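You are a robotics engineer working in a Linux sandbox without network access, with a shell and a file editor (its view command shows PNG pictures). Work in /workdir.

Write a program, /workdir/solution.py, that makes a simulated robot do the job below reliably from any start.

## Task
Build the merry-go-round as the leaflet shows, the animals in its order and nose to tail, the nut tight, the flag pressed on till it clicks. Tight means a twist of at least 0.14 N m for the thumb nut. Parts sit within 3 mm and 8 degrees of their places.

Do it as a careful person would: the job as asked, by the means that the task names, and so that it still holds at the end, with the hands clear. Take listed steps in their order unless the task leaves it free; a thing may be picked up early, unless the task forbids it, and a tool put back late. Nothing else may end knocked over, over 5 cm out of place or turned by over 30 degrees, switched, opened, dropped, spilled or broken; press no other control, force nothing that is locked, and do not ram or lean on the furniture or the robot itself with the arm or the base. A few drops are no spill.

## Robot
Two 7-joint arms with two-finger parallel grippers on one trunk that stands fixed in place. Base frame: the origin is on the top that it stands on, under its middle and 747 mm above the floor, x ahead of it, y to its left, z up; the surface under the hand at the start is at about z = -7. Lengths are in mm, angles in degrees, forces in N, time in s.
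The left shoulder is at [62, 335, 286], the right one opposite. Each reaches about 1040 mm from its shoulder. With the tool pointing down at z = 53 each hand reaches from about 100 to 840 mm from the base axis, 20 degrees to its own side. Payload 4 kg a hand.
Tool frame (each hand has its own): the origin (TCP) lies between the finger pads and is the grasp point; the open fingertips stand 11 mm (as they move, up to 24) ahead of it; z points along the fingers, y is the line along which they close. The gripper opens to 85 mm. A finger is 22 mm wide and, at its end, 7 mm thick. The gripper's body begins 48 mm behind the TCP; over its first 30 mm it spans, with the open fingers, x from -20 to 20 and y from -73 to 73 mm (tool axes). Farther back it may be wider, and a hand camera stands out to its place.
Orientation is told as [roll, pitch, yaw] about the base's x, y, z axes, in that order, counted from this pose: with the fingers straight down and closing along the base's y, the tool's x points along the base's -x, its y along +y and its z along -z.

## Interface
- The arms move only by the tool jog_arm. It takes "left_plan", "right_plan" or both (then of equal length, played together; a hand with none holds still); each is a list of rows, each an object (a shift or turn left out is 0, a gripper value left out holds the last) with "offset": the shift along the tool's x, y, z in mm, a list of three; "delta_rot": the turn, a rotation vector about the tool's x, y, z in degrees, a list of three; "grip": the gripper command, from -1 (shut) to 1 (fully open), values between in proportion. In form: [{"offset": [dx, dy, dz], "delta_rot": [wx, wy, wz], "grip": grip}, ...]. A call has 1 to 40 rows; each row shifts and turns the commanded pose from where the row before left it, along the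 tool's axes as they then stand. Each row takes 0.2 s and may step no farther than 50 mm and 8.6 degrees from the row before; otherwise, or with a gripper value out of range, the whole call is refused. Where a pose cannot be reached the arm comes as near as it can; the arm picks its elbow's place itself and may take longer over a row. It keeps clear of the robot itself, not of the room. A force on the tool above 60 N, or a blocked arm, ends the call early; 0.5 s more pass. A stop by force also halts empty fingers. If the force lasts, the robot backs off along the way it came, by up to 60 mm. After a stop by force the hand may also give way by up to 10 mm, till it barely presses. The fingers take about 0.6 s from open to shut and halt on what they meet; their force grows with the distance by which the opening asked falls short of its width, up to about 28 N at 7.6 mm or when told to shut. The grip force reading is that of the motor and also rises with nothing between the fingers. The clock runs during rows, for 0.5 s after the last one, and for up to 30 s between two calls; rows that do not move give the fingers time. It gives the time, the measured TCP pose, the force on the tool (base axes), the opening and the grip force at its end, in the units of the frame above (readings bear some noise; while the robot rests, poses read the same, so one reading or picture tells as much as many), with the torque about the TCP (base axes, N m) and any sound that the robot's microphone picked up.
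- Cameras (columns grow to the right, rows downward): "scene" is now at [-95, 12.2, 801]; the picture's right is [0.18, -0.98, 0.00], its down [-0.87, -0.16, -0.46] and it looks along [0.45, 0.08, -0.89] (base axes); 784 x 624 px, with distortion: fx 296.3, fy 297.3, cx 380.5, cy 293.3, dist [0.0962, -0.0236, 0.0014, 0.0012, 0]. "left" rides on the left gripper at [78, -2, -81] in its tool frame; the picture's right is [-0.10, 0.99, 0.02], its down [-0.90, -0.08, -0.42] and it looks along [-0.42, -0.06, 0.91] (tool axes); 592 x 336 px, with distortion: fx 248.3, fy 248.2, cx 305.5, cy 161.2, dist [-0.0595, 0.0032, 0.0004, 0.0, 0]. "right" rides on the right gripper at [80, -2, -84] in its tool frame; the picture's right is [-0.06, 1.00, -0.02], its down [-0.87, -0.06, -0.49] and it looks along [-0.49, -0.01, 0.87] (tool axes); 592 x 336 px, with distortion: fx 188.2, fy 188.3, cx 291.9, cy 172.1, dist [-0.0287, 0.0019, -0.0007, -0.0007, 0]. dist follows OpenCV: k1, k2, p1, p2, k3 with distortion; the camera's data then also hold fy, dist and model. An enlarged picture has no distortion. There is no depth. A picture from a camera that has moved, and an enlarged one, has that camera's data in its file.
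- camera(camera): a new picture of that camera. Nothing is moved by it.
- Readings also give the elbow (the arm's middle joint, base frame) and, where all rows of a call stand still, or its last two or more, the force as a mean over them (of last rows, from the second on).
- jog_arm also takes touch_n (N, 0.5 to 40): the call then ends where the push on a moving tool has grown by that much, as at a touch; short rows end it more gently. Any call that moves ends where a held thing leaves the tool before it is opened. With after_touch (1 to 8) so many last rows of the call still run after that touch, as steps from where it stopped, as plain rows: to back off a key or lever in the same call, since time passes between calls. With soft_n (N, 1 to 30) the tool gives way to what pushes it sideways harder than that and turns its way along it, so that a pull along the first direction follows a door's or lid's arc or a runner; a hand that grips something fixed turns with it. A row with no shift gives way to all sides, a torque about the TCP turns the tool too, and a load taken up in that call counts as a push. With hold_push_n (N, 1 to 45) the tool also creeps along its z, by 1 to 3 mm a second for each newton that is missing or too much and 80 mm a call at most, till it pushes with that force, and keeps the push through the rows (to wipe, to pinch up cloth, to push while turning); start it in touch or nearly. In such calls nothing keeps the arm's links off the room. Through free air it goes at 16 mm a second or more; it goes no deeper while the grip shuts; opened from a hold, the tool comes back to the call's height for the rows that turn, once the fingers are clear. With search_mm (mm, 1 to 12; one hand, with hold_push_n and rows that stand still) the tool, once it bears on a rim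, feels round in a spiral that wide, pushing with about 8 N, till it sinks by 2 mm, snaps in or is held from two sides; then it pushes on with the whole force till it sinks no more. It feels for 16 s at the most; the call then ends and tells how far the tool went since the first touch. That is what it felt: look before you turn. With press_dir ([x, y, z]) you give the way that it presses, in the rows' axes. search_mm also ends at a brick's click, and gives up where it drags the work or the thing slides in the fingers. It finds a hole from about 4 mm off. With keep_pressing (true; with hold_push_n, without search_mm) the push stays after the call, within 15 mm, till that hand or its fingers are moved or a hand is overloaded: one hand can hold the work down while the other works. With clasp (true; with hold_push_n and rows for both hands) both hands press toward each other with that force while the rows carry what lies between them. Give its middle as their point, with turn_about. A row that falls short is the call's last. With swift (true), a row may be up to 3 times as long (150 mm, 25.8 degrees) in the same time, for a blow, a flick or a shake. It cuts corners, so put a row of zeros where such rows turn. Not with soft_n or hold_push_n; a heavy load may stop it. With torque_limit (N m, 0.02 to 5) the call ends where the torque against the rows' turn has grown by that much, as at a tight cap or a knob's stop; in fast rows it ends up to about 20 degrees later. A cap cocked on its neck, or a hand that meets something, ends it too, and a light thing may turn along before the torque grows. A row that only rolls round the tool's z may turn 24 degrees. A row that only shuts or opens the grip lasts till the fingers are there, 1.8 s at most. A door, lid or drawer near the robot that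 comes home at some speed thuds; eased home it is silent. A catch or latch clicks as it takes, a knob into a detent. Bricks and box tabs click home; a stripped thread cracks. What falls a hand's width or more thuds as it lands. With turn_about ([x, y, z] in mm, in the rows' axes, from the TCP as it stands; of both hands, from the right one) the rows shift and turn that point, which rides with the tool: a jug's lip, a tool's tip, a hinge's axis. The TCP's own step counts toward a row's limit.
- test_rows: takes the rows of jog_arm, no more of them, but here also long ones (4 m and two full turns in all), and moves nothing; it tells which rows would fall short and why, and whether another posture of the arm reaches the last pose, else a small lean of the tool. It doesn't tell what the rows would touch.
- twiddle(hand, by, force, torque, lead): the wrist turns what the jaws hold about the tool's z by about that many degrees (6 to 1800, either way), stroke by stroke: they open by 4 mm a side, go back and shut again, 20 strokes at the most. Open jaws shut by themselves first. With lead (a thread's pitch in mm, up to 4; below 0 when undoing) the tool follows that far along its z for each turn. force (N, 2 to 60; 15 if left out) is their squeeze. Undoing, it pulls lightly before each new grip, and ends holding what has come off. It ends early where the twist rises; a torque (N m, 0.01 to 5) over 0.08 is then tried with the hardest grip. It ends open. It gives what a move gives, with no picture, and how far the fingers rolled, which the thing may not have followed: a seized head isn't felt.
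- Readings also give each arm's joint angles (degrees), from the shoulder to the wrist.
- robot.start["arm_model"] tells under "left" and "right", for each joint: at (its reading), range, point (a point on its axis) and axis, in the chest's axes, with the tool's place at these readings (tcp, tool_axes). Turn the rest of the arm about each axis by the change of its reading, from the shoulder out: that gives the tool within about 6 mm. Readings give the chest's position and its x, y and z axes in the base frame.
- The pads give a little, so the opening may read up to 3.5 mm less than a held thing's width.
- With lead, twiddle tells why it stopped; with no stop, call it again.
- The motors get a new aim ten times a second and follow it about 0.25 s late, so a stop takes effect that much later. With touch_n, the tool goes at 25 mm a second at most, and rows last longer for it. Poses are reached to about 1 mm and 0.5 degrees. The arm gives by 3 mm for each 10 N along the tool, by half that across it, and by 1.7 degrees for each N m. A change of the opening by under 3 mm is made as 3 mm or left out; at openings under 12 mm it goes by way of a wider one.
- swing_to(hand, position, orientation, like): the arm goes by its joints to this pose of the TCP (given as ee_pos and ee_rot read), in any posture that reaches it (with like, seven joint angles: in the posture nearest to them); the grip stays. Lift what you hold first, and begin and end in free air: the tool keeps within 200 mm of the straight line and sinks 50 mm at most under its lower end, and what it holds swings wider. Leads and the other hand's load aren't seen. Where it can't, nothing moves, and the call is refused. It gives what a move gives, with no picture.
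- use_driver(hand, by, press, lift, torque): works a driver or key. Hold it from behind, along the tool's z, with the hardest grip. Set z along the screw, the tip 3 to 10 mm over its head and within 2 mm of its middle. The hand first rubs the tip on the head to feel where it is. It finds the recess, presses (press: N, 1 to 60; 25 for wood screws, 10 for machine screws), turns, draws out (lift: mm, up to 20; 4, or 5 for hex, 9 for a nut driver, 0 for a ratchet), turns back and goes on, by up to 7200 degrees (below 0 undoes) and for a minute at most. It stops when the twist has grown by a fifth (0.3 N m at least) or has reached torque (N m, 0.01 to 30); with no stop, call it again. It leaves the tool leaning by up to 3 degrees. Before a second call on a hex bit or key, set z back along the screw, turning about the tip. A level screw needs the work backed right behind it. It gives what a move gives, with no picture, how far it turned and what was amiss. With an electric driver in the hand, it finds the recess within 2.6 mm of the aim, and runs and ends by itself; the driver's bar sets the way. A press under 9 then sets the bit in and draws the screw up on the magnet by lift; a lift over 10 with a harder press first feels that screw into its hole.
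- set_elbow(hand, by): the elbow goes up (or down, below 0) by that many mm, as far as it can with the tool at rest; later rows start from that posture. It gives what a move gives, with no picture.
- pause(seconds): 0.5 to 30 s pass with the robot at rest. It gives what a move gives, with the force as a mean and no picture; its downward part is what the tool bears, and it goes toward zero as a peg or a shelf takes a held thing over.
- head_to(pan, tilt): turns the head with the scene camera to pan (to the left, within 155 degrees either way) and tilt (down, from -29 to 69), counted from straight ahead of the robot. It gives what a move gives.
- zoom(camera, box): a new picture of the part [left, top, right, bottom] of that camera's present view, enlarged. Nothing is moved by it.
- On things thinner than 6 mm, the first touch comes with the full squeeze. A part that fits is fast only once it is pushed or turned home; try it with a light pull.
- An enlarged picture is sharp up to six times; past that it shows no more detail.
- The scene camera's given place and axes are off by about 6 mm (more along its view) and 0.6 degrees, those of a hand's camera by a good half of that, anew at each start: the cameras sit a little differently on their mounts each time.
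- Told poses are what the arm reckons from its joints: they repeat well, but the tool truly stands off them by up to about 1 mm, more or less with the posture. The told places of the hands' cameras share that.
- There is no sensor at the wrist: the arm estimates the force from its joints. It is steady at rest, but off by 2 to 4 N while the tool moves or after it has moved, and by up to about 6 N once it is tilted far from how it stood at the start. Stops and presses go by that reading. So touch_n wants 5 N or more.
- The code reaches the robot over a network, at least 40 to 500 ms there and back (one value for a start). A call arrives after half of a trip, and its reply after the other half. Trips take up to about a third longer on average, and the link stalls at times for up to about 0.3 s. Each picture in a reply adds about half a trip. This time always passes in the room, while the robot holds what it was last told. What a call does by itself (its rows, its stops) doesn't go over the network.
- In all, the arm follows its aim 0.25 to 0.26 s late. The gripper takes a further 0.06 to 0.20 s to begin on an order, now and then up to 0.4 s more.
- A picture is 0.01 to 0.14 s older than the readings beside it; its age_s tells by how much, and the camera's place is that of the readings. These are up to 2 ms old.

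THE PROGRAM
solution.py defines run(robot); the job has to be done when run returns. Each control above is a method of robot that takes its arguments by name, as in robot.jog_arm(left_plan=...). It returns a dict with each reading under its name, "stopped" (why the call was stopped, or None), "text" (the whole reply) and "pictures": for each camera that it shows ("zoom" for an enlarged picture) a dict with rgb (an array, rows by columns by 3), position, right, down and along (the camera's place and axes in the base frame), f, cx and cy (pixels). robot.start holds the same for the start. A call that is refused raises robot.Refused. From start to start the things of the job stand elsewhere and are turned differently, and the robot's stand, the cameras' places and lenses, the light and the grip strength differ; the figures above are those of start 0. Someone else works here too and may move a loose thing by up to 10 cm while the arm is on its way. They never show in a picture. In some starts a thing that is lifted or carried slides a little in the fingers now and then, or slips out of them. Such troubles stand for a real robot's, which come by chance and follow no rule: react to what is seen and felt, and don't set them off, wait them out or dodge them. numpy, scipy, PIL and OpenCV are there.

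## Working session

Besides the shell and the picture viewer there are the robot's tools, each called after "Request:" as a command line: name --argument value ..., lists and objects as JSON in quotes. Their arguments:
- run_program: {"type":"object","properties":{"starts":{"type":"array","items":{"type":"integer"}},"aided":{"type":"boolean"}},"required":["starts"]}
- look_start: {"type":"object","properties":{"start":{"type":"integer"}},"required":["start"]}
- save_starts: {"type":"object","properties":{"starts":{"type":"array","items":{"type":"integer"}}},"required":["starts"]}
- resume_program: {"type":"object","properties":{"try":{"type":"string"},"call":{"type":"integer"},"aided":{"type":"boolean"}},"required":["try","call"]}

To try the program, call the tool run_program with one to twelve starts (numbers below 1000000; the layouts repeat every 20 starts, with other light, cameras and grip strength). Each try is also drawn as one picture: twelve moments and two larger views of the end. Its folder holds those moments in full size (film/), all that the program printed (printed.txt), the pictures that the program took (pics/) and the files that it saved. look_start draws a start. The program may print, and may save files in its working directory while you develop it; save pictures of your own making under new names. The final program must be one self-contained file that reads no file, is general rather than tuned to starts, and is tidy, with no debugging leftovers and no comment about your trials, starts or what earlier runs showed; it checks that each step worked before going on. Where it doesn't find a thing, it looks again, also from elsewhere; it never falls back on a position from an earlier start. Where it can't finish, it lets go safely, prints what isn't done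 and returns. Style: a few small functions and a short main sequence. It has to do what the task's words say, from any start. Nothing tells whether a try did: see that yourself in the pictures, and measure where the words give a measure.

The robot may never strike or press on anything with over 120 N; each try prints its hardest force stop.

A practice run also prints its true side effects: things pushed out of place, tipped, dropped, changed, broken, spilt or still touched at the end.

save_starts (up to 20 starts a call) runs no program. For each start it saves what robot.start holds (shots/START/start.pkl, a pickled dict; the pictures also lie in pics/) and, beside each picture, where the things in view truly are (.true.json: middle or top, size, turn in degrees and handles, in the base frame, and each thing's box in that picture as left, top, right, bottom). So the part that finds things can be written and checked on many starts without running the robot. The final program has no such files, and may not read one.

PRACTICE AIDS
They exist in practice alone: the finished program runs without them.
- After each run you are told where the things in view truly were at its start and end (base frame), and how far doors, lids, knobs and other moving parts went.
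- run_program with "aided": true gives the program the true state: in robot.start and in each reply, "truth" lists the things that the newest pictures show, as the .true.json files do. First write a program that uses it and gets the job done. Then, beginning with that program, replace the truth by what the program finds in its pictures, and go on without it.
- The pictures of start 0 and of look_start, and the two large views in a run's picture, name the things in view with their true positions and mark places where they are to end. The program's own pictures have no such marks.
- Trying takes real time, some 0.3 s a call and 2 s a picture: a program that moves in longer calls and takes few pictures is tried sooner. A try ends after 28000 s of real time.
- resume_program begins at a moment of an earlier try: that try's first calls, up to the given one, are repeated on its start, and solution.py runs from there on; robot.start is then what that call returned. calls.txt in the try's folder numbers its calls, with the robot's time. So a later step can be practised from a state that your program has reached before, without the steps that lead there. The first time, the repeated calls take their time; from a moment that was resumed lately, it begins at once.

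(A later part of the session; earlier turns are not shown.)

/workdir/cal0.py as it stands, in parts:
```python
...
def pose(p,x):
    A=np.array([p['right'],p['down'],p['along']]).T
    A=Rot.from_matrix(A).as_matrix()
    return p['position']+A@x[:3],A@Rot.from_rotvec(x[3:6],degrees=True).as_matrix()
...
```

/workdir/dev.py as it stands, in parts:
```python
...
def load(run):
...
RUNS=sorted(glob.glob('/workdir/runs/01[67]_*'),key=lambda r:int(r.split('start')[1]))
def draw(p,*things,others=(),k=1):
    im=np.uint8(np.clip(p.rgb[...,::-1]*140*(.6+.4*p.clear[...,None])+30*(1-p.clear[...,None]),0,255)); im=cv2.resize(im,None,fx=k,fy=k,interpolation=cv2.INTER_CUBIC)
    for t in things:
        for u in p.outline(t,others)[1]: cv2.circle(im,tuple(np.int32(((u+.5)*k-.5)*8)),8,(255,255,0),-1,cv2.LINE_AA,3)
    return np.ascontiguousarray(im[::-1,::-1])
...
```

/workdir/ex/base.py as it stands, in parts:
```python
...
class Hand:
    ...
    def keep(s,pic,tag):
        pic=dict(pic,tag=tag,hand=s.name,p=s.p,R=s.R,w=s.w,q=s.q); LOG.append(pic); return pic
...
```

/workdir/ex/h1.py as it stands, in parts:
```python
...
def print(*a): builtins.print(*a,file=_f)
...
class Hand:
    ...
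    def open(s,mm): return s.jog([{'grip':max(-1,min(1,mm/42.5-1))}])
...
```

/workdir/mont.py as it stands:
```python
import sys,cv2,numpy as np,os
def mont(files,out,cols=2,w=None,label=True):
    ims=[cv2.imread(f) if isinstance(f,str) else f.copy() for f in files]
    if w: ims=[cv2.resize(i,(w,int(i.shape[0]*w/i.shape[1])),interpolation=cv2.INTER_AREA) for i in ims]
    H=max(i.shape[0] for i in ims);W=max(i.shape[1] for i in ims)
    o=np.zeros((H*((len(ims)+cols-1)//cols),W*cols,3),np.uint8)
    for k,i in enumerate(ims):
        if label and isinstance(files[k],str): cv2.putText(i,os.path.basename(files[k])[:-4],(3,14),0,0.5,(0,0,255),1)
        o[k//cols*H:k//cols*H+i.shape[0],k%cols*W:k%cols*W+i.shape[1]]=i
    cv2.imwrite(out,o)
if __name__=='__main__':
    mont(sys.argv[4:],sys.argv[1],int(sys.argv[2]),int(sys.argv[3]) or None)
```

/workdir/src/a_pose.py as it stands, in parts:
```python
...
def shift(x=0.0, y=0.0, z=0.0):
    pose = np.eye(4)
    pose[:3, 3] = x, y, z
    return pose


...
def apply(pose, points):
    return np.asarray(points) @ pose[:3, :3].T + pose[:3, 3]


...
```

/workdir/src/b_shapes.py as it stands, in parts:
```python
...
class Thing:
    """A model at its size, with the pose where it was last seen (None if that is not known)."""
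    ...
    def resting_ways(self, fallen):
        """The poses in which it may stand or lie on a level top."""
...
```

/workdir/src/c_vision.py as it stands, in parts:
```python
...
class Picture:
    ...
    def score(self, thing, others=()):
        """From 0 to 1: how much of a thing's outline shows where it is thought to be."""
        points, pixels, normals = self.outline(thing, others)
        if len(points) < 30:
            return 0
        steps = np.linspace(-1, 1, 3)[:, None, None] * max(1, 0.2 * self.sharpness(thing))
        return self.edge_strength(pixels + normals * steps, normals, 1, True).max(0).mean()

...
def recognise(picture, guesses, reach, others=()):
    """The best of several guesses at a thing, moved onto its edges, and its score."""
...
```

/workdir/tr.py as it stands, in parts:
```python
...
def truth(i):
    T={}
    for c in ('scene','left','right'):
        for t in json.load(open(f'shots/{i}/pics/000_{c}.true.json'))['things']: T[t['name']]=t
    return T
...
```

```bash
cd /workdir && cat src/c_vision.py src/d_gripper.py src/e_room.py
```

```text
# ---------------------------------------------------------------- seeing

def sample(image, pixels):
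    pixels = np.float32(pixels)
    return cv2.remap(image, pixels[..., 0], pixels[..., 1], cv2.INTER_LINEAR)


class Picture:
    """An enlarged, undistorted picture from a hand's camera."""

    def __init__(self, hand, data):
        self.hand, self.tool, self.opening = hand, hand.pose, hand.opening
        self.focal, self.centre = data['f'], np.array([data['cx'], data['cy']])
        self.rgb = np.float32(data['rgb'] / hand.grey)
        self.fields = {}
        self.clear = np.ones(self.rgb.shape[:2], np.float32)
        for piece in finger_pieces(self.opening):
            cv2.fillConvexPoly(self.clear, cv2.convexHull(np.int32(self.project(apply(self.tool, piece)))), 0)

    @property
    def eye(self):
        return (self.tool @ self.hand.mount)[:3, 3]

    def project(self, points):
        local = apply(inv(self.tool @ self.hand.mount), points)
        return local[..., :2] / np.maximum(local[..., 2:], 1) * self.focal + self.centre

    def sharpness(self, thing):
        """Pixels for each mm at a thing."""
        return self.focal / norm(thing.middle - self.eye)

    def edge_strength(self, pixels, normals, blur, saturate):
        """How well the picture shows edges with these normals at these pixels."""
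        blur = max(1, round(blur))
        if blur not in self.fields:
            smooth = cv2.GaussianBlur(3 * self.rgb - 2 * self.rgb.mean(2, keepdims=True), (0, 0), blur)
            slope = (np.gradient(smooth, axis=1) + 1j * np.gradient(smooth, axis=0)) * blur
            field = (slope ** 2).sum(2) * self.clear
            self.fields[blur] = np.float32(np.dstack([field.real, field.imag]))
        field = sample(self.fields[blur], pixels) @ [1, 1j]
        along = (field * (normals @ [1, -1j]) ** 2).real
        return along / (abs(field) + 0.025 ** 2) if saturate else along / np.sqrt(abs(field) + 1e-9)

    def outline(self, thing, others=()):
        """The edge points of a thing that this picture should show, their pixels and normals."""
        points, ways = thing.visible_edges(self.eye, others)
        pixels = self.project(apply(thing.pose, points * thing.scale))
        ahead = self.project(apply(thing.pose, (points + 0.1 * ways) * thing.scale)) - pixels
        shown = sample(self.clear, pixels[None])[0] > 0.9 if len(pixels) else []
        return points[shown], pixels[shown], unit(ahead[shown, ::-1] * [1, -1])

    def match(self, thing, reach, others=()):
        """Pairs the edge points of a thing with the best edges within reach (mm) of them."""
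        points, pixels, normals = self.outline(thing, others)
        if len(points) < 10:
            return []
        reach = max(2.5, reach * self.sharpness(thing))
        steps = np.linspace(-reach, reach, 21)
        strength = self.edge_strength(pixels + normals * steps[:, None, None], normals, reach / 6, False)
        before, here, after = strength[:-2], strength[1:-1], strength[2:]
        peaks = here * (here > before) * (here >= after)
        best = (peaks * np.exp(-(steps[1:-1, None] / reach) ** 2)).argmax(0), np.arange(len(points))
        offset = steps[best[0] + 1] + reach / 20 * ((after - before) / (2 * here - before - after + 1e-9))[best]
        found = peaks[best] > 0.012
        return [(self, points[found], (pixels + normals * offset[:, None])[found], normals[found] * 5 / reach)]

    def score(self, thing, others=()):
        """From 0 to 1: how much of a thing's outline shows where it is thought to be."""
        points, pixels, normals = self.outline(thing, others)
        if len(points) < 30:
            return 0
        steps = np.linspace(-1, 1, 3)[:, None, None] * max(1, 0.2 * self.sharpness(thing))
        return self.edge_strength(pixels + normals * steps, normals, 1, True).max(0).mean()

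    def tint(self, thing):
        """The share of a thing's place in the picture that has its colour."""
        mask = np.zeros(self.clear.shape, np.uint8)
        cv2.fillConvexPoly(mask, cv2.convexHull(np.int32(self.outline(thing)[1])), 1)
        return likeness(self.rgb, thing.name)[mask > 0].mean()

    def slide(self, thing, reach, step, others=()):
        """Slides a thing over the table to where its outline suits best; gives that score and thing."""
        points, _, normals = self.outline(thing, others)
        if len(points) < 30:
            return 0, thing
        every = len(points) // 100 + 1
        moves = np.mgrid[-reach:reach + 0.1:step, -reach:reach + 0.1:step, :1].reshape(3, -1).T
        pixels = self.project(apply(thing.pose, points[::every] * thing.scale) + moves[:, None])
        scores = self.edge_strength(pixels, normals[::every], 0.4 * step * self.sharpness(thing), True).mean(1)
        return scores.max(), thing.at(shift(*moves[scores.argmax()]) @ thing.pose)


def solve(change, spread, matches):
    """The thing change(values) that lies best on matched edges; spread is how large the values may be."""
    def misfit(values):
        thing = change(values * spread)
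        errors = np.concatenate([[]] + [((picture.project(apply(thing.pose, points * thing.scale)) - pixels) * normals).sum(1)
                                 for picture, points, pixels, normals in matches])
        return np.r_[np.sign(errors) * np.sqrt(np.log1p(errors ** 2)) / 2, values]
    return change(least_squares(misfit, np.zeros(len(spread)), max_nfev=2 * len(spread)).x * spread)


def fit(thing, picture, spread, reaches=(2, 1.2, 0.7, 0.5), others=()):
    """The thing moved onto its edges; spread tells how far off it may be, along and about the base's axes."""
    pivot = shift(*thing.middle)
    rest = inv(pivot) @ thing.pose
    for reach in reaches:
        thing = solve(lambda six: thing.at(pivot @ from_vector(six) @ rest), spread, picture.match(thing, reach, others))
    return thing


def likeness(rgb, name):
    """From 0 to 1 for each pixel: how like the colour of a thing it is."""
    hue, saturation, value = np.moveaxis(cv2.cvtColor(rgb, cv2.COLOR_RGB2HSV), 2, 0)
    if PATCHES[name][0] is None:
        return np.clip(rgb.min(2) - 0.4, 0, 1)
    pale = {'rack': 0.05, 'collar': 0.35, 'deck': 0.35, 'fish': 0.4}.get(name, 0.15)
    off = abs((hue - PATCHES[name][0] + 180) % 360 - 180) / (18 if 10 < PATCHES[name][0] < 60 else 32)
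    return np.clip(2 - 2 * off, 0, 1) * np.clip((saturation - pale) / 0.25, 0, 1) * (value > 0.15)


def recognise(picture, guesses, reach, others=()):
    """The best of several guesses at a thing, moved onto its edges, and its score."""
    step = max(1.5, reach / 8)
    rough = sorted((picture.slide(guess, reach, step) for guess in guesses), key=lambda pair: -pair[0])
    fitted = [(0, guesses[0])]
    for score, thing in rough[:4]:
        if score > 0.3:
            thing = fit(thing, picture, (5, 5, 3, 1, 1, 5), np.geomspace(1.5 * step, 0.7, 5), others)
            fitted.append((picture.score(thing, others), thing))
    return max(fitted, key=lambda pair: pair[0])


def finger_pieces(opening):
    """The corners of the convex pieces of the gripper's fingers and palm, in the tool frame."""
    tip = np.interp(opening, [0, 30, 50, 70, 85], [24.5, 23.5, 21, 16.5, 11.5])
    half, elbow = opening / 2, np.interp(opening, [0, 30, 85], [64, 68, 70])
    pad = [(11, half, tip), (11, half + 7, tip), (11, half + 13.5, tip - 7), (11, half + 14, tip - 38), (11, half, tip - 38)]
    link = [(19.5, half + 4, tip - 38), (19.5, half + 33, tip - 45), (19.5, elbow, tip - 93), (19.5, 8, -75)]
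    palm = [(30, 0, -48), (30, 20, -48), (38, 38, -80), (38, 0, -80)]
    return [np.r_[np.multiply(piece, [1, side, 1]), np.multiply(piece, [-1, side, 1])]
            for piece, side in product((pad, link, palm), (-1, 1))]


# ---------------------------------------------------------------- the room

class Room:
    """What is known about the table and the things on it."""

    def __init__(self):
        self.things = {name: Thing(name) for name in SHAPES}
        self.table = -5.0
        arm = [Solid(rectangle(0, 50, -20, 400)), flat(rectangle(-56, 56, -56, 56), -20, 10)]
        mast = [Solid(rectangle(0, 60, -20, 900)), flat(rectangle(-60, 85, -55, 55), 90, 170)]
        self.fixtures = [Thing('arm', 1, shift(60, y), arm) for y in (-330, 330)] + [Thing('mast', 1, shift(), mast)]

    def __getitem__(self, name):
        return self.things[name]

    def others(self, *names):
        return [t for t in self.things.values() if t.pose is not None and t.name not in names] + self.fixtures

    def ground(self, points):
        """The height of the table or the rack under points."""
        rack, points = self['rack'], np.asarray(points)
        if rack.pose is None:
            return np.full(points.shape[:-1], self.table)
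        over = (abs(apply(inv(rack.pose), points)) < rack.size / 2)[..., :2].all(-1)
        return self.table + over * rack.size[2]

    def spots(self, picture, name):
        """The likeliest places of a thing by its colour, leaving out what is known to be something else."""
        _, radius, place = PATCHES[name]
        grid = np.moveaxis(np.mgrid[-40:620:2.0, -680:700:2.0, :1][..., 0], 0, 2)
        grid[..., 2] = self.ground(grid) + place[2]
        like = sample(likeness(picture.rgb, name) * picture.clear, picture.project(grid))
        patch = cv2.GaussianBlur(like, (0, 0), radius / 4) - cv2.GaussianBlur(like, (0, 0), radius * 0.8)
        peaks = (patch == cv2.dilate(patch, np.ones((radius, radius)))) & (patch > 0.07)
        spots = grid[peaks][np.argsort(-patch[peaks])]
        rays = spots[:, None] + unit(picture.eye - spots)[:, None] * np.c_[-30:400:5]
        taken = np.any([t.distance(rays, 5).min(1, initial=9) < 3 for t in self.others(name, 'rack')], axis=0)
        return spots[~taken]

    def guesses(self, picture, name, spot, fallen):
        """The thing in each pose in which it might show its colour at a spot."""
        thing, sight = self[name], picture.eye - spot
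        for way in thing.resting_ways(fallen):
            patch = apply(way, np.multiply(PATCHES[name][2], thing.scale))
            place = spot + sight * (self.ground(spot) + patch[2] - spot[2]) / sight[2]
            yield thing.at(shift(*(place - patch)) @ way)
```

```bash
cd /workdir && cat ex/h1.py && cat ex/e9.py && cat dev.py && cat t5.py && cat t10.py && cat tr.py && cat sh.py && cat lg.sh
```

```text
import pickle,builtins
np.set_printoptions(precision=1,suppress=True,linewidth=200)
_f=open('log.txt','w',buffering=1)
def print(*a): builtins.print(*a,file=_f)
LOG=[]
def dump(): pickle.dump(LOG,open('log.pkl','wb'))
class Hand:
    def __init__(self, robot, name):
        self.robot, self.name = robot, name
        self.side = 1 if name == 'left' else -1
        self.shoulder = np.array([60, 330 * self.side, 286])
        self.low=np.array([-110,-40,20,-165,-110,-182]); self.high=np.array([110,110,143,165,110,182])
        self.note(robot.start); r=robot.camera(camera=name); self.lens=c=r['pictures'][name]
        m=shift(*c['position']); m[:3,:3]=np.c_[c['right'],c['down'],c['along']]; self.mount=inv(self.pose)@m
    def note(self,r):
        n=self.name; self.last=r
        self.pose=shift(*r[n+'_ee_pos'])@turn('xyz',r[n+'_ee_rot'])@turn('y',180); s=self.side
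        self.q7=np.array(r[n+'_joint angles']); self.q=np.delete(self.q7,2)*[-s,1,1,s,1,s]; self.w=r[n+'_gripper_width']; self.F=np.array(r.get(n+'_mean force',r[n+'_contact_force']))
        return r
    def extra(s):
        return [l for l in s.last['text'].split('\n') if not l.startswith(('left_','right_','chest','head','left joints','right joints'))]
    def show(s,tag): print(tag,s.pose[:3,3],np.array(s.last[s.name+'_ee_rot']),'F',s.F,'w',s.w,'q',s.q7.round().astype(int),s.extra())
    def posture(self,pose):
        qs=postures(self.shoulder,pose); qs=qs[((qs>self.low)&(qs<self.high)).all(1)]
        return min(qs,key=lambda q:abs(q-self.q).max()+200*(q[4]<0)) if len(qs) else None
    def jog(s,rows,**k): return s.note(s.robot.jog_arm(**{s.name+'_plan':rows},**k))
    def follow(self,poses,step=40,**k):
        rows=[];at=self.pose
        for p in poses:
            v=to_vector(inv(at)@p); n=int(max(norm(v[:3])/step,norm(v[3:])/8))+1; a=at
            for i in range(1,n+1):
                b=a@from_vector(v*i/n); d=to_vector(inv(at)@b); at=b; rows.append({'offset':d[:3].tolist(),'delta_rot':d[3:].tolist()})
        for i in range(0,len(rows),40): self.jog(rows[i:i+40],**k)
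    def move(self,p,step=40,**k): self.follow([p],step,**k)
    def travel(self,p,z=0):
        a,b=[shift(z=max(0,z-x[2,3]))@x for x in (self.pose,p)]
        q1=self.posture(p); q1=min(postures(self.shoulder,b),key=lambda q:norm(q-q1)); q0=min(postures(self.shoulder,a),key=lambda q:norm(q-self.q))
        self.follow([forward(self.shoulder,q) for q in np.linspace(q0,q1,int(norm(q1-q0)/7)+2)]+[p])
        if abs(np.sin(np.radians(self.q7[1]))*self.q7[2])>12:
            self.show('swivel')
            try: self.note(self.robot.set_elbow(hand=self.name,by=150)); self.show('raised')
            except self.robot.Refused as e: print(e)
    def swing(self,p):
        q=self.posture(p); s=self.side
        self.note(self.robot.swing_to(hand=self.name,position=p[:3,3].tolist(),orientation=Rotation.from_matrix((p@turn('y',180))[:3,:3]).as_euler('xyz',degrees=True).tolist(),like=np.insert(q*[-s,1,1,s,1,s],2,0).tolist()))
    def open(s,mm): return s.jog([{'grip':max(-1,min(1,mm/42.5-1))}])
    def zoom(s,pt=None,rad=0,tag=''):
        c=s.lens; box=[0,0,592,336]
        if pt is not None:
            v=apply(inv(s.pose@s.mount),pt); u=v[:2]/v[2]; r=u@u; u=u*(1+c['dist'][0]*r+c['dist'][1]*r*r)*c['f']+[c['cx'],c['cy']]
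            h=min(168,max(28,rad*c['f']/v[2])); h=np.array([h*592/336,h]); u=np.clip(u,h,[592,336]-h); box=[int(round(x)) for x in np.r_[u-h,u+h]]
        p=dict(s.robot.zoom(camera=s.name,box=box)['pictures']['zoom'],tag=tag,hand=s.name,tool=s.pose,w=s.w,box=box); LOG.append(p); return p
def tru(h,*names,cam='scene'):
    r=h.robot.camera(camera=cam); T={t['name'].split()[-1]:t for t in r['truth']}
    for n in names: print('  TRUE',n,[T[n][k] for k in ('centre','yaw','tilt','foot_top_z')] if n in T else None)
    return T
def view(h,pt,yaw,lean,dist):
    P=tool_at((0,0,0),yaw,lean); return shift(*(pt-apply(P@h.mount,[0,0,dist])))@P
def ok(h,P):
    q=h.posture(P); return q is not None and q[4]>20 and q[2]<136 and abs(q[5])<150 and abs(q[3])<130 and -h.side*q[0]<75
def run(robot):
  try:
    L,R=Hand(robot,'left'),Hand(robot,'right'); T={t['name'].split()[-1]:t for t in robot.start['truth']}
    LOG.append({'tag':'meta','truth':T,'mount':{h.name:h.mount for h in (L,R)},'lens':{h.name:{k:v for k,v in h.lens.items() if k!='rgb'} for h in (L,R)}})
    park=lambda h:tool_at((400,420*h.side,350),180,0)
    for h in L,R: h.move(shift(z=370-h.pose[2,3])@h.pose)
    for h in L,R: h.swing(park(h)); h.show('park')
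    for h in L,R:
        s=h.side; names=['deck','roof'] if s>0 else 'collar nut flag column horse elephant parrot fish'.split(); seen=set()
        for k,P in enumerate([park(h),tool_at((330,330*s,350),180,10),tool_at((410,120*s,350),180,0)]):
            h.travel(P); h.zoom(tag='wide'); T.update(tru(h,cam=h.name))
            for n in names:
                if n in T and n not in seen and (k==2 or (k==0 and abs(T[n]['centre'][1])>270 and T[n]['centre'][0]>200) or (k==1 and T[n]['centre'][0]<=200)):
                    seen.add(n); h.zoom(np.array(T[n]['centre']),max(T[n]['size'])/2+22,'far '+n)
        B=np.array(T['base']['centre']); az=bearing(B-h.shoulder)
        for dy,lean,dist in ((180,20,330),(120,20,280),(100,-25,290),(180,0,270),(260,-25,290),(240,20,280)):
            for d in (0,15,-15,30,-30,45,-45,60,-60):
                P=view(h,B-[0,0,10],az+dy+d,lean,dist)
                if ok(h,P): h.travel(P,260); h.zoom(B-[0,0,20],105,'cal'); h.show('cal'); break
        for n in names:
            C=np.array(T[n]['centre']); dist=310 if norm((C-B)[:2])<140 else 235
            c=[P for P in (view(h,C,y,l,dist) for l in (-30,-20) for y in range(0,360,15)) if ok(h,P)]
            if c:
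                P=min(c,key=lambda P:abs(h.posture(P)-h.q).max()+3*max(0,apply(P,[0,0,-150])[0]-450)); h.travel(P,230); h.zoom(C,max(T[n]['size'])/2+12,'near '+n)
        if s<0:
            h.travel(tool_at((330,-10,380),0,25),380); h.zoom(tag='leaf'); h.zoom(np.array(T['leaflet']['centre']),165,'leafz'); h.show('leaf')
        h.travel(park(h),350); h.show('park')
  finally: dump()
import pickle,glob,time,sys
for f in sorted(glob.glob('/workdir/src/*.py')): exec(compile(open(f).read(),f,'exec'))
from mont import mont
np.set_printoptions(precision=2,suppress=True,linewidth=200)
class H: pass
def load(run):
    L=pickle.load(open(run+'/log.pkl','rb')); meta=L[0]; hands={}
    for n in ('left','right'):
        h=hands[n]=H(); h.name=n; h.mount=meta['mount'][n]; h.mount[:3,:3]=Rotation.from_matrix(h.mount[:3,:3]).as_matrix(); h.told=h.mount
        h.grey=np.median([p for p in L[1:] if p['hand']==n and p['tag']=='wide'][-1]['rgb'][:200,150:450].reshape(-1,3),0)
    P=[]
    for p in L[1:]:
        h=hands[p['hand']]; h.pose,h.opening=p['tool'],p['w']; q=Picture(h,p); q.tag=p['tag']; q.raw=p['rgb']; P.append(q)
    return meta['truth'],hands,P
RUNS=sorted(glob.glob('/workdir/runs/01[67]_*'),key=lambda r:int(r.split('start')[1]))
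def draw(p,*things,others=(),k=1):
    im=np.uint8(np.clip(p.rgb[...,::-1]*140*(.6+.4*p.clear[...,None])+30*(1-p.clear[...,None]),0,255)); im=cv2.resize(im,None,fx=k,fy=k,interpolation=cv2.INTER_CUBIC)
    for t in things:
        for u in p.outline(t,others)[1]: cv2.circle(im,tuple(np.int32(((u+.5)*k-.5)*8)),8,(255,255,0),-1,cv2.LINE_AA,3)
    return np.ascontiguousarray(im[::-1,::-1])
def profile(pairs_,reach=1.0):
    """per-circle offsets of lathe vertices"""
    acc={}
    for p,t,*o in pairs_:
        _,pts,pix,n=p.match(t,reach,*o); n=unit(n); pr=lambda q:p.project(apply(t.pose,q*t.scale)); u=pr(pts)
        e=((pix-u)*n).sum(1); jr=((pr(pts+unit(pts*[1,1,0]))-u)*n).sum(1); jz=((pr(pts+[0,0,1])-u)*n).sum(1); k=p.sharpness(t)
        for q,a,b,c in zip(pts,jr,jz,e):
            key=complex(round(np.hypot(*q[:2]),2),round(q[2],2))
            if abs(t.solids[0].outline-key).min()<.02: acc.setdefault(key,[]).append((a/k,b/k,c/k))
    for key,v in sorted(acc.items(),key=lambda kv:(kv[0].imag,kv[0].real)):
        v=np.array(v); x=least_squares(lambda x:np.r_[v[:,:2]@x-v[:,2],x*.3],[0,0],loss='cauchy',f_scale=.2).x
        print(key,len(v),x,'mad',np.median(abs(v[:,:2]@x-v[:,2])).round(2))
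from dev import *
from tr import truth
out={}
for r in RUNS:
    T,hands,P=load(r); i=int(r.split('start')[1]); t0=time.time()
    for n,h in hands.items():
        pics=[p for p in P if p.tag in('cal','wide') and p.hand is h]
        best=[]
        for t in (T['base'],truth(i)['merry-go-round base'])[:2 if i in(0,15) else 1]:
            s=(T['rack']['size'][0]+T['rack']['size'][1]+t['size'][0]+T['deck']['size'][0]+T['roof']['size'][0])/(280+150+156+144+152); b0=Thing('base',s,shift(*t['centre'][:2],t['foot_top_z'][0]))
            good=[]
            for p in pics:
                try: f=fit(p.slide(b0,12,3)[1],[p],(5,5,10,.5,.5,0),(5,3,1.5,.7))
                except Trouble: continue
                if p.score(f)>.65: good.append(p.match(f,.7))
            if len(good)>len(best): best,b=good,b0
        def change(v):
            h.mount=h.told@from_vector(v); o=b.at(shift(*v[6:9])@b.pose); o.scale=b.scale*(1+v[9]); return o
        f=solve(change,np.array([3,3,5,.35,.35,.35,20,20,20,float(sys.argv[1])]),best); best=[m[0] for m in best]
        print(i,n[0],len(best),to_vector(inv(h.told)@h.mount).round(1),(f.pose-b.pose)[:3,3],round(156*(f.scale-b.scale),2),np.array([p.score(f) for p in best]).min().round(2))
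        out[i,n]=h.mount,f.pose,f.scale,[P.index(p) for p in best]
pickle.dump(out,open('cal.pkl','wb')); print(time.time()-t0)
from dev import *
C=pickle.load(open('cal.pkl','rb')); ims=[]; keep={}
for r in RUNS[1:]:
    T,hands,P=load(r); i=int(r.split('start')[1]); room=Room(); t0=time.time()
    for n in hands: hands[n].mount,b,s,_=C[i,n]
    room.table=b[2,3]
    for t in room.things.values(): t.scale=1 if t.name=='leaflet' else s
    o=[]
    for n in 'leaflet base deck roof rack column elephant parrot fish horse collar nut flag'.split():
        c=np.array(T[n]['centre']); ranks=''; done=None
        for p in P:
            if (p.tag=='leaf') if n=='leaflet' else (p.tag=='wide' and (p.hand.name=='left')==(n in('deck','roof'))):
                sp=room.spots(p,n); cc=c if n!='leaflet' else apply(shift(*c)@turn('z',T[n]['yaw']+90),[-72,-121,0])
                d=norm((sp-cc)[:,:2],axis=1); k=np.nonzero(d<max(26,PATCHES[n][1]*.8))[0]; ranks+=str(min(9,k[0])) if len(k) else '-'
                z=[q for q in P if q.tag=='far '+n and abs(q.tool-p.tool).max()<1] or ([p] if n in('leaflet','base','rack') else [])
                if len(k) and z and not(done and done[0]>.7):
                    done=*recognise(z[0],list(room.guesses(p,n,sp[k[0]],False)),max(14,PATCHES[n][1]*.5),room.others(n)),z[0],d[k[0]]
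        if done:
            sc,t,z,d=done; room[n].pose=t.pose; e=t.middle-c; dy=(bearing(t.pose[:,0])-T[n]['yaw']+(90 if n in('rack','leaflet') else 0)); m={'deck':90,'rack':180,'leaflet':180}.get(n,360); dy=(dy+m/2)%m-m/2
            if n=='leaflet': e=(inv(shift(*c)@turn('z',T[n]['yaw']+90))@t.pose)[:3,3]+[95,0,132.5]
            bad=norm(e)>4 or (n in ANIMALS+('deck','rack') and abs(dy)>4) or sc<.7
            o.append(f"{n[:4]} {ranks} {sc:.2f}/{z.tint(t):.1f}"+(f" !!{e.round()} {dy:.0f}" if bad else '')); keep[i,n]=t.pose
            if bad or n=='flag': ims.append(draw(z,t,others=room.others(n))[:,130:462] if n not in('rack','leaflet','base') else cv2.resize(draw(z,t),(332,188)))
        else: o.append(f'{n[:4]} {ranks}')
    print(i,' | '.join(o),int(time.time()-t0))
mont(ims[:30],'v/a.png',6,210); pickle.dump(keep,open('keep.pkl','wb'))
import json,pickle,sys,glob
def truth(i):
    T={}
    for c in ('scene','left','right'):
        for t in json.load(open(f'shots/{i}/pics/000_{c}.true.json'))['things']: T[t['name']]=t
    return T
if __name__=='__main__':
    A={i:truth(i) for i in range(20)}
    names=[]
    for i in A:
        for n in A[i]:
            if n not in names: names.append(n)
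    for n in names:
        print(n)
        for i in A:
            if n in A[i]:
                t=A[i][n]; print('  ',i,[int(x) for x in t['centre']],[int(x) for x in t.get('size',[])],t.get('yaw'),t.get('tilt'),t.get('foot_top_z'))
    for i in range(20):
        d=pickle.load(open(f'shots/{i}/start.pkl','rb'))
        print(i,d['left_ee_pos'],d['left_ee_rot'],d['right_ee_pos'],d['right_ee_rot'],d['head pan, tilt'],d['pictures']['scene']['position'],[d['pictures'][c]['f'] for c in ('scene','left','right')])
import sys,pickle,cv2,numpy as np,glob
from mont import mont
run=sorted(glob.glob(f'runs/*{sys.argv[1]}*'))[-1]
L=pickle.load(open(run+'/log.pkl','rb'))
cols=int(sys.argv[2]); tags=sys.argv[3:]
ims=[]
for k,p in enumerate(L):
    if p['tag'] in tags or str(k) in tags or (not tags and 'rgb' in p):
        im=np.ascontiguousarray(p['rgb'][::-1,::-1,::-1]); cv2.putText(im,f"{k} {p['tag']}",(3,14),0,.5,(0,0,255),1); ims.append(im)
mont(ims,'v/a.png',cols,min(592,1260//cols))
cat $(ls -d runs/${1:+$(printf %03d $1)}*${2:+_start$2} | tail -1)/log.txt | sed "s/the force on the tool changed by as much as was asked/TOUCH/; s/; the commanded pose now lies on the row's line, as far along as the tool got//; s/time_s: //; s/\.0,/,/g; s/\.0\]/]/g; s/  */ /g"
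```

View /workdir/start0/pics/000_scene.png

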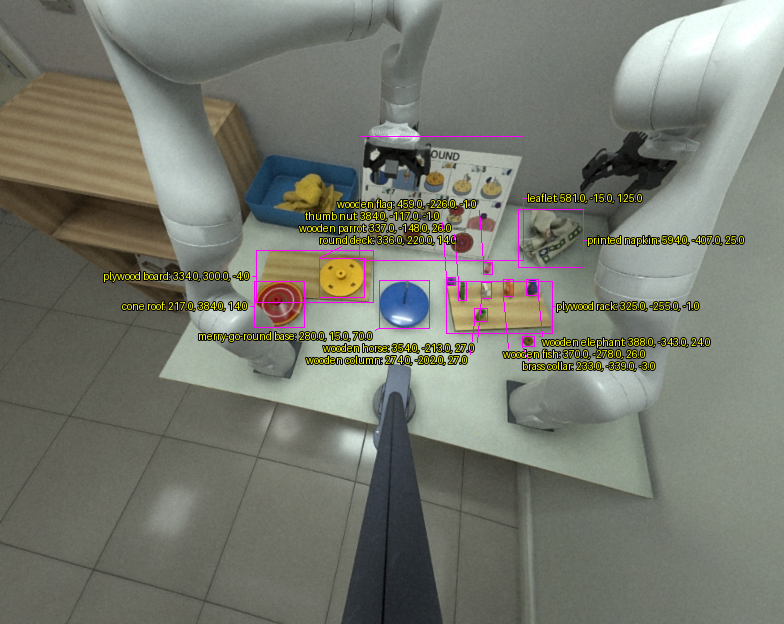

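View /workdir/v/a.png

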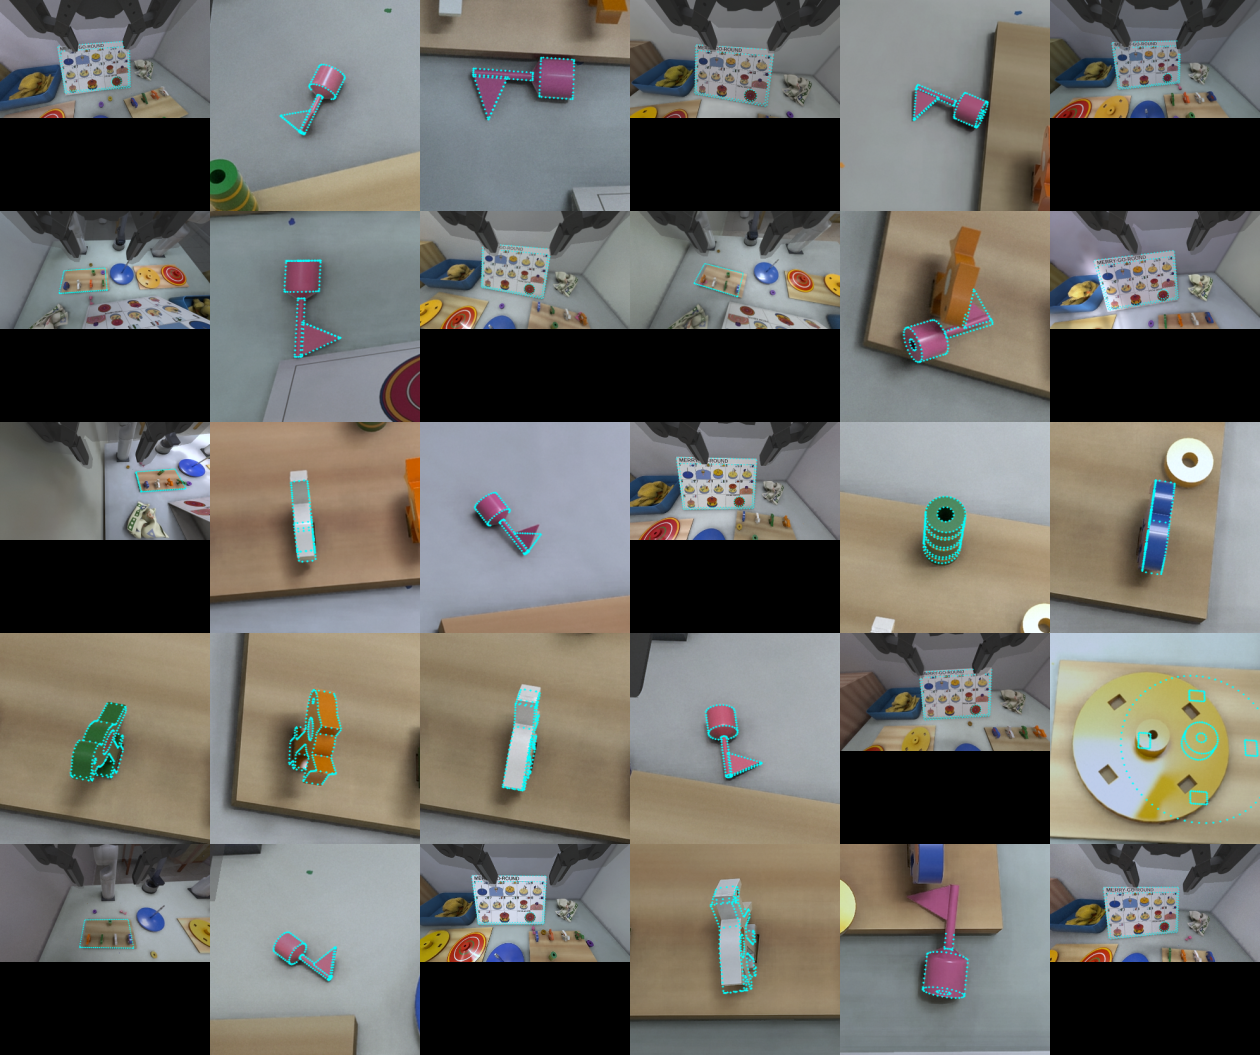

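```bash
cd /workdir && python - <<'E'
from tr import truth
import numpy as np
names='base collar deck column roof nut flag horse elephant parrot fish rack leaflet'.split()
for i in range(20):
    T={k.split()[-1]:v for k,v in truth(i).items()}
    print(i,' '.join(f"{n[:3]}({T[n]['centre'][0]:.0f},{T[n]['centre'][1]:.0f}"+(f",{T[n]['yaw']:.0f}" if n in('rack','horse','flag') else '')+")" for n in names if n in T),[ (k,int(v['centre'][0]),int(v['centre'][1])) for k,v in T.items() if k not in names])
print(truth(0))
E
ls ex runs | head -80
```

```text
0 bas(280,15) col(233,-339) dec(336,220) col(274,-202) roo(217,384) nut(384,-117) fla(459,-226,67) hor(354,-213,-166) ele(388,-343) par(337,-148) fis(370,-278) rac(325,-255,-76) lea(581,-15) [('napkin', 594, -407), ('board', 334, 300)]
1 bas(249,9) col(399,-52) dec(253,415) col(281,-262) roo(294,241) nut(371,1) fla(208,-221,57) hor(405,-361,12) ele(359,-167) par(374,-232) fis(390,-296) rac(345,-272,-78) lea(549,18) [('napkin', 612, -362), ('board', 288, 307)]
2 bas(263,-149) col(121,-263) dec(291,57) col(275,-324) roo(258,238) nut(57,-428) fla(413,-383,-3) hor(364,-415,178) ele(365,-280) par(362,-483) fis(365,-348) rac(326,-380,-92) lea(539,-147) [('napkin', 572, -541), ('board', 309, 130), ('t-shirt', 528, 266)]
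3 bas(239,60) col(70,-138) dec(305,442) col(247,-197) roo(300,289) nut(370,-256) fla(254,-373,-26) hor(322,-193,172) ele(329,-129) par(314,-257) fis(305,-321) rac(281,-220,-98) lea(525,41) [('napkin', 519, -368)]
4 bas(284,5) col(218,-226) dec(306,183) col(303,-190) roo(275,370) nut(289,-128) fla(473,-186,94) hor(390,-270,-173) ele(401,-344) par(371,-121) fis(381,-196) rac(343,-238,-83) lea(557,23) [('napkin', 607, -384), ('board', 287, 271)]
5 bas(285,83) col(121,-249) dec(343,481) col(327,-152) roo(323,279) nut(407,103) fla(378,-295,-156) hor(379,-227,167) ele(405,-95) par(394,-161) fis(363,-293) rac(348,-186,-103) lea(592,61) [('napkin', 599, -316), ('board', 366, 369)]
6 bas(195,124) col(169,-299) dec(195,480) col(243,-102) roo(219,315) nut(312,59) fla(152,-192,104) hor(323,-145,-176) ele(330,-212) par(314,-12) fis(319,-78) rac(283,-114,-86) lea(492,124) [('napkin', 529, -267), ('board', 242, 411)]
7 bas(270,-86) col(368,-120) dec(301,130) col(299,-280) roo(283,360) nut(401,-525) fla(220,-416,-45) hor(359,-295,174) ele(364,-228) par(347,-429) fis(353,-362) rac(318,-325,-96) lea(563,-80) [('napkin', 549, -488), ('board', 348, 229)]
8 bas(267,-17) col(393,-446) dec(311,179) col(314,-210) roo(298,363) nut(310,-431) fla(221,-190,-133) hor(404,-201,-168) ele(436,-343) par(388,-130) fis(419,-272) rac(371,-245,-78) lea(546,35) [('napkin', 621, -376)]
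9 bas(258,95) col(341,-43) dec(227,518) col(289,-102) roo(317,320) nut(224,-317) fla(203,-238,103) hor(375,-137,171) ele(385,-66) par(363,-208) fis(354,-280) rac(329,-166,-99) lea(539,74) [('napkin', 578, -311), ('board', 296, 375), ('t-shirt', 534, 495)]
10 bas(266,-11) col(243,-333) dec(261,181) col(286,-251) roo(233,393) nut(283,-382) fla(188,-222,29) hor(375,-233,8) ele(363,-163) par(395,-372) fis(385,-302) rac(340,-273,-82) lea(554,-13) [('napkin', 589, -418), ('t-shirt', 547, 389), ('tub', 549, 399)]
11 bas(257,-89) col(427,-131) dec(335,155) col(290,-324) roo(245,347) nut(205,-424) fla(212,-235,138) hor(372,-300,-2) ele(369,-234) par(371,-366) fis(373,-432) rac(334,-333,-90) lea(565,-53) [('napkin', 592, -475), ('board', 333, 226)]
12 bas(280,71) col(419,-119) dec(349,458) col(304,-134) roo(341,264) nut(366,-358) fla(431,-67,-99) hor(392,-224,-175) ele(387,-74) par(396,-299) fis(392,-149) rac(350,-187,-89) lea(574,78) [('napkin', 606, -329), ('board', 361, 357), ('t-shirt', 578, 478)]
13 bas(286,43) col(443,-30) dec(324,430) col(350,-193) roo(299,223) nut(500,-315) fla(298,-74,-155) hor(406,-189,-172) ele(426,-318) par(397,-124) fis(416,-253) rac(374,-226,-82) lea(569,60) [('napkin', 628, -344), ('board', 333, 327)]
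14 bas(244,65) dec(225,473) col(232,-136) roo(256,244) fla(416,-222,-163) hor(323,-223,-178) ele(327,-289) par(318,-90) fis(321,-157) rac(284,-191,-88) lea(506,65) [('napkin', 552, -340), ('board', 253, 335)]
15 bas(263,-51) col(225,-507) dec(365,308) col(276,-266) roo(325,138) nut(252,-318) fla(381,-365,-69) hor(353,-324,-175) ele(361,-391) par(341,-189) fis(347,-256) rac(312,-293,-85) lea(552,-58) [('napkin', 530, -474)]
16 bas(311,65) col(228,-170) dec(344,232) col(312,-159) roo(362,424) nut(319,-409) fla(279,-367,58) hor(387,-178,4) ele(380,-110) par(391,-245) fis(396,-313) rac(350,-214,-86) lea(565,70) [('napkin', 588, -359), ('board', 353, 327)]
17 bas(259,101) col(191,-349) dec(274,265) col(310,-115) roo(252,580) nut(191,-69) fla(325,-5,34) hor(377,-119,-175) ele(368,-43) par(384,-194) fis(393,-270) rac(338,-160,-85) lea(552,102) [('board', 302, 395), ('t-shirt', 520, 527), ('tub', 523, 536)]
18 bas(270,47) col(232,-176) dec(382,241) col(264,-165) roo(350,405) nut(121,-139) fla(396,-391,44) hor(338,-231,3) ele(323,-96) par(344,-299) fis(331,-164) rac(296,-201,-85) lea(572,10) [('napkin', 540, -394), ('board', 374, 324), ('t-shirt', 625, 410)]
19 bas(258,-72) col(267,-200) dec(325,136) col(276,-319) roo(342,349) nut(334,-231) fla(177,-212,-151) hor(320,-473,-5) ele(344,-279) par(338,-344) fis(329,-409) rac(296,-371,-98) lea(536,-113) [('napkin', 524, -525), ('board', 367, 195), ('t-shirt', 600, 280)]
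{'merry-go-round base': {'name': 'merry-go-round base', 'centre': [280.0, 15.0, 70.0], 'size': [150.0, 150.0, 154.0], 'yaw': -97.0, 'tilt': 0, 'foot_top_z': [-7.0, 147.0]}, 'round deck': {'name': 'round deck', 'centre': [336.0, 220.0, 14.0], 'size': [138.0, 138.0, 27.0], 'yaw': -119.0, 'tilt': 0, 'foot_top_z': [0.0, 27.0]}, 'cone roof': {'name': 'cone roof', 'centre': [217.0, 384.0, 14.0], 'size': [146.0, 146.0, 31.0], 'yaw': 86.0, 'tilt': 5, 'foot_top_z': [-8.0, 36.0]}, 'wooden horse': {'name': 'wooden horse', 'centre': [354.0, -213.0, 27.0], 'size': [49.0, 10.0, 59.0], 'yaw': -166.0, 'tilt': 0, 'foot_top_z': [-3.0, 57.0], 'box': [413, -10, 435, 0]}, 'wooden elephant': {'name': 'wooden elephant', 'centre': [388.0, -343.0, 24.0], 'size': [45.0, 10.0, 54.0], 'yaw': 14.0, 'tilt': 0, 'foot_top_z': [-3.0, 51.0], 'box': [319, -10, 337, 34]}, 'wooden parrot': {'name': 'wooden parrot', 'centre': [337.0, -148.0, 26.0], 'size': [48.0, 10.0, 57.0], 'yaw': 14.0, 'tilt': 0, 'foot_top_z': [-3.0, 55.0]}, 'wooden fish': {'name': 'wooden fish', 'centre': [370.0, -278.0, 26.0], 'size': [47.0, 10.0, 57.0], 'yaw': -166.0, 'tilt': 0, 'foot_top_z': [-3.0, 54.0], 'box': [366, -11, 389, 17]}, 'brass collar': {'name': 'brass collar', 'centre': [233.0, -339.0, -3.0], 'size': [25.0, 25.0, 10.0], 'yaw': 114.0, 'tilt': 0, 'foot_top_z': [-7.0, 2.0]}, 'wooden column': {'name': 'wooden column', 'centre': [274.0, -202.0, 27.0], 'size': [21.0, 21.0, 42.0], 'yaw': 136.0, 'tilt': 0, 'foot_top_z': [6.0, 48.0]}, 'thumb nut': {'name': 'thumb nut', 'centre': [384.0, -117.0, -1.0], 'size': [27.0, 27.0, 12.0], 'yaw': 167.0, 'tilt': 0, 'foot_top_z': [-7.0, 5.0], 'box': [459, -5, 485, 20]}, 'wooden flag': {'name': 'wooden flag', 'centre': [459.0, -226.0, -1.0], 'size': [29.0, 17.0, 44.0], 'yaw': 67.0, 'tilt': 96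, 'foot_top_z': [-14.0, 12.0], 'box': [382, 49, 404, 80]}, 'printed napkin': {'name': 'printed napkin', 'centre': [594.0, -407.0, 25.0], 'corners': [[488.0, -394.0, -4.0], [613.0, -490.0, 43.0], [645.0, -333.0, 68.0], [532.0, -323.0, 19.0]], 'top_z': 86.0, 'own_corners': [[632.0, -385.0, 0.0], [607.0, -481.0, 6.0], [516.0, -355.0, 37.0], [592.0, -323.0, -7.0]], 'lies_open': 0.18, 'box': [247, 93, 337, 188]}, 'leaflet': {'name': 'leaflet', 'centre': [581.0, -15.0, 125.0], 'size': [420.0, 193.0, 265.0], 'yaw': -91.0, 'tilt': 0, 'foot_top_z': [-7.0, 258.0], 'box': [372, 69, 599, 282]}, 'plywood rack': {'name': 'plywood rack', 'centre': [325.0, -255.0, -1.0], 'size': [269.0, 144.0, 13.0], 'yaw': -76.0, 'tilt': 0, 'foot_top_z': [-7.0, 6.0], 'box': [294, -12, 478, 53]}, 'plywood board': {'name': 'plywood board', 'centre': [334.0, 300.0, -4.0], 'size': [341.0, 165.0, 8.0], 'yaw': -84.0, 'tilt': 0, 'foot_top_z': [-7.0, 0.0]}}
ex:
base.py
e1.py
e2.py
e3.py
e4.py
e5.py
e6.py
e7.py
e8.py
e9.py
h1.py

runs:
002_start3
003_start3
004_start10
005_start10
006_start10
007_start10
008_start10
009_start10
009_start16
009_start18
009_start8
010_start10
011_start10
013_start10
014_start10
015_start10
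016_start2
017_start0
017_start1
017_start11
017_start12
017_start14
017_start15
017_start17
017_start3
017_start4
017_start5
017_start6
017_start9
```

```bash
cd /workdir && cat > t11.py <<'E'
from dev import *
C=pickle.load(open('cal.pkl','rb')); keep=pickle.load(open('keep.pkl','rb')); ims=[]; data=[]; leaf=[]
L=pickle.load(open(RUNS[1]+'/log.pkl','rb')); print({k:v for k,v in L[2].items() if k not in('rgb','tool')}); print(L[0]['lens']['right'])
for r in RUNS[1:]:
    T,hands,P=load(r); i=int(r.split('start')[1])
    for n in hands: hands[n].mount,b,s,_=C[i,n]
    z=[p for p in P if p.tag=='leafz']
    t=fit(Thing('leaflet',1,keep[i,'leaflet']),z[0],(10,10,10,5,5,5),(8,5,3,2,1.5)); print(i,'leaf',(t.pose[2,3]-b[2,3]).round(1),Rotation.from_matrix(t.pose[:3,:3]).as_euler('xyz',degrees=True).round(1),T['leaflet']['size'],z[0].score(t).round(2),end=' ')
    z=[p for p in P if p.tag=='near flag']
    if not z: print(); continue
    p=z[0]; f=Thing('flag',s); c=np.array(T['flag']['centre']); g=c[2]-6*s
    G=[f.at(shift(*(np.r_[c[:2],g]-apply(w,f.box.mean(0)*s)*[1,1,0]))@w) for w in f.resting_ways(0)]
    sc,t=recognise(p,G,14)
    if sc<.4: print('none'); continue
    t=fit(t,p,(5,5,3,10,10,10),(3,2,1.5,1,.7,.5))
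    print('flag',round(sc,2),p.score(t).round(2),(t.pose[2,3]-b[2,3]).round(1),Rotation.from_matrix(t.pose[:3,:3]).as_euler('ZYZ',degrees=True).round(),T['flag']['tilt'],np.array(T['flag']['size'])/s)
    ims.append(draw(p,t)[:,110:482])
mont(ims,'v/a.png',4,320)
E
python t11.py
```

```text
{'position': array([477.3, 418.7, 428.5]), 'right': array([-0.03, -1.  , -0.03]), 'down': array([-0.88,  0.02,  0.48]), 'along': array([-0.48,  0.04, -0.88]), 'f': 852.1, 'cx': 253.6, 'cy': 167.2, 'age_s': 0.028, 'tag': 'far deck', 'hand': 'left', 'w': 85.3, 'box': [235, 126, 367, 201]}
{'position': array([ 447.6, -501.4,  377.1]), 'right': array([0.06, 1.  , 0.01]), 'down': array([ 0.88, -0.06,  0.48]), 'along': array([ 0.48, -0.02, -0.88]), 'f': 226.2, 'cx': 302.5, 'cy': 165.1, 'fy': 226.7, 'dist': array([-0.04, -0.  ,  0.  , -0.  ,  0.  ]), 'model': 'radial', 'age_s': 0.044}
1 leaf 6.2 [-1.2  1.7  3.1] [420.0, 193.0, 265.0] 0.86 
2 leaf 1.7 [-0.6  1.5  3. ] [420.0, 193.0, 265.0] 0.75 flag 0.85 0.85 6.4 [-93.  94.  75.] 96 [30.06 17.62 45.61]
3 leaf 9.6 [-0.5  2.9 -7.6] [420.0, 193.0, 265.0] 0.93 flag 0.8 0.8 11.4 [-117.   98.   75.] 96 [30.29 18.39 45.44]
4 leaf 10.5 [-0.3  3.5 10.5] [420.0, 193.0, 265.0] 0.91 flag 0.83 0.83 11.3 [ 3. 96. 76.] 96 [29.89 17.75 45.76]
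5 leaf 9.6 [-0.8  3.1 -8. ] [420.0, 193.0, 265.0] 0.92 flag 0.73 0.73 23.4 [113.  95.  78.] 95 [30.01 17.59 45.54]
6 leaf 3.4 [-0.1 -0.5  8.7] [420.0, 193.0, 265.0] 0.76 
9 leaf 7.3 [-1.   2.5  0.2] [420.0, 193.0, 265.0] 0.94 
11 leaf 3.3 [1.1 1.7 4. ] [420.0, 193.0, 265.0] 0.75 
12 leaf 8.3 [-0.6  2.5  0.8] [420.0, 193.0, 265.0] 0.96 flag 0.68 0.8 8.7 [173.  77.  76.] 74 [29.86 17.73 45.73]
14 leaf 9.1 [-0.3  3.  11.8] [420.0, 193.0, 265.0] 0.94 flag 0.76 0.76 10.0 [112.  95. 128.] 96 [29.48 17.9  46.32]
15 leaf 9.3 [ -0.4   3.1 -15.4] [420.0, 193.0, 265.0] 0.95 flag 0.86 0.86 23.2 [-160.   96.   75.] 96 [30.11 17.65 45.68]
17 leaf 8.3 [-0.8  2.6  1.5] [420.0, 193.0, 265.0] 0.94 flag 0.71 0.67 25.5 [-53.  96. 114.] 72 [29.51 17.52 46.11]
```

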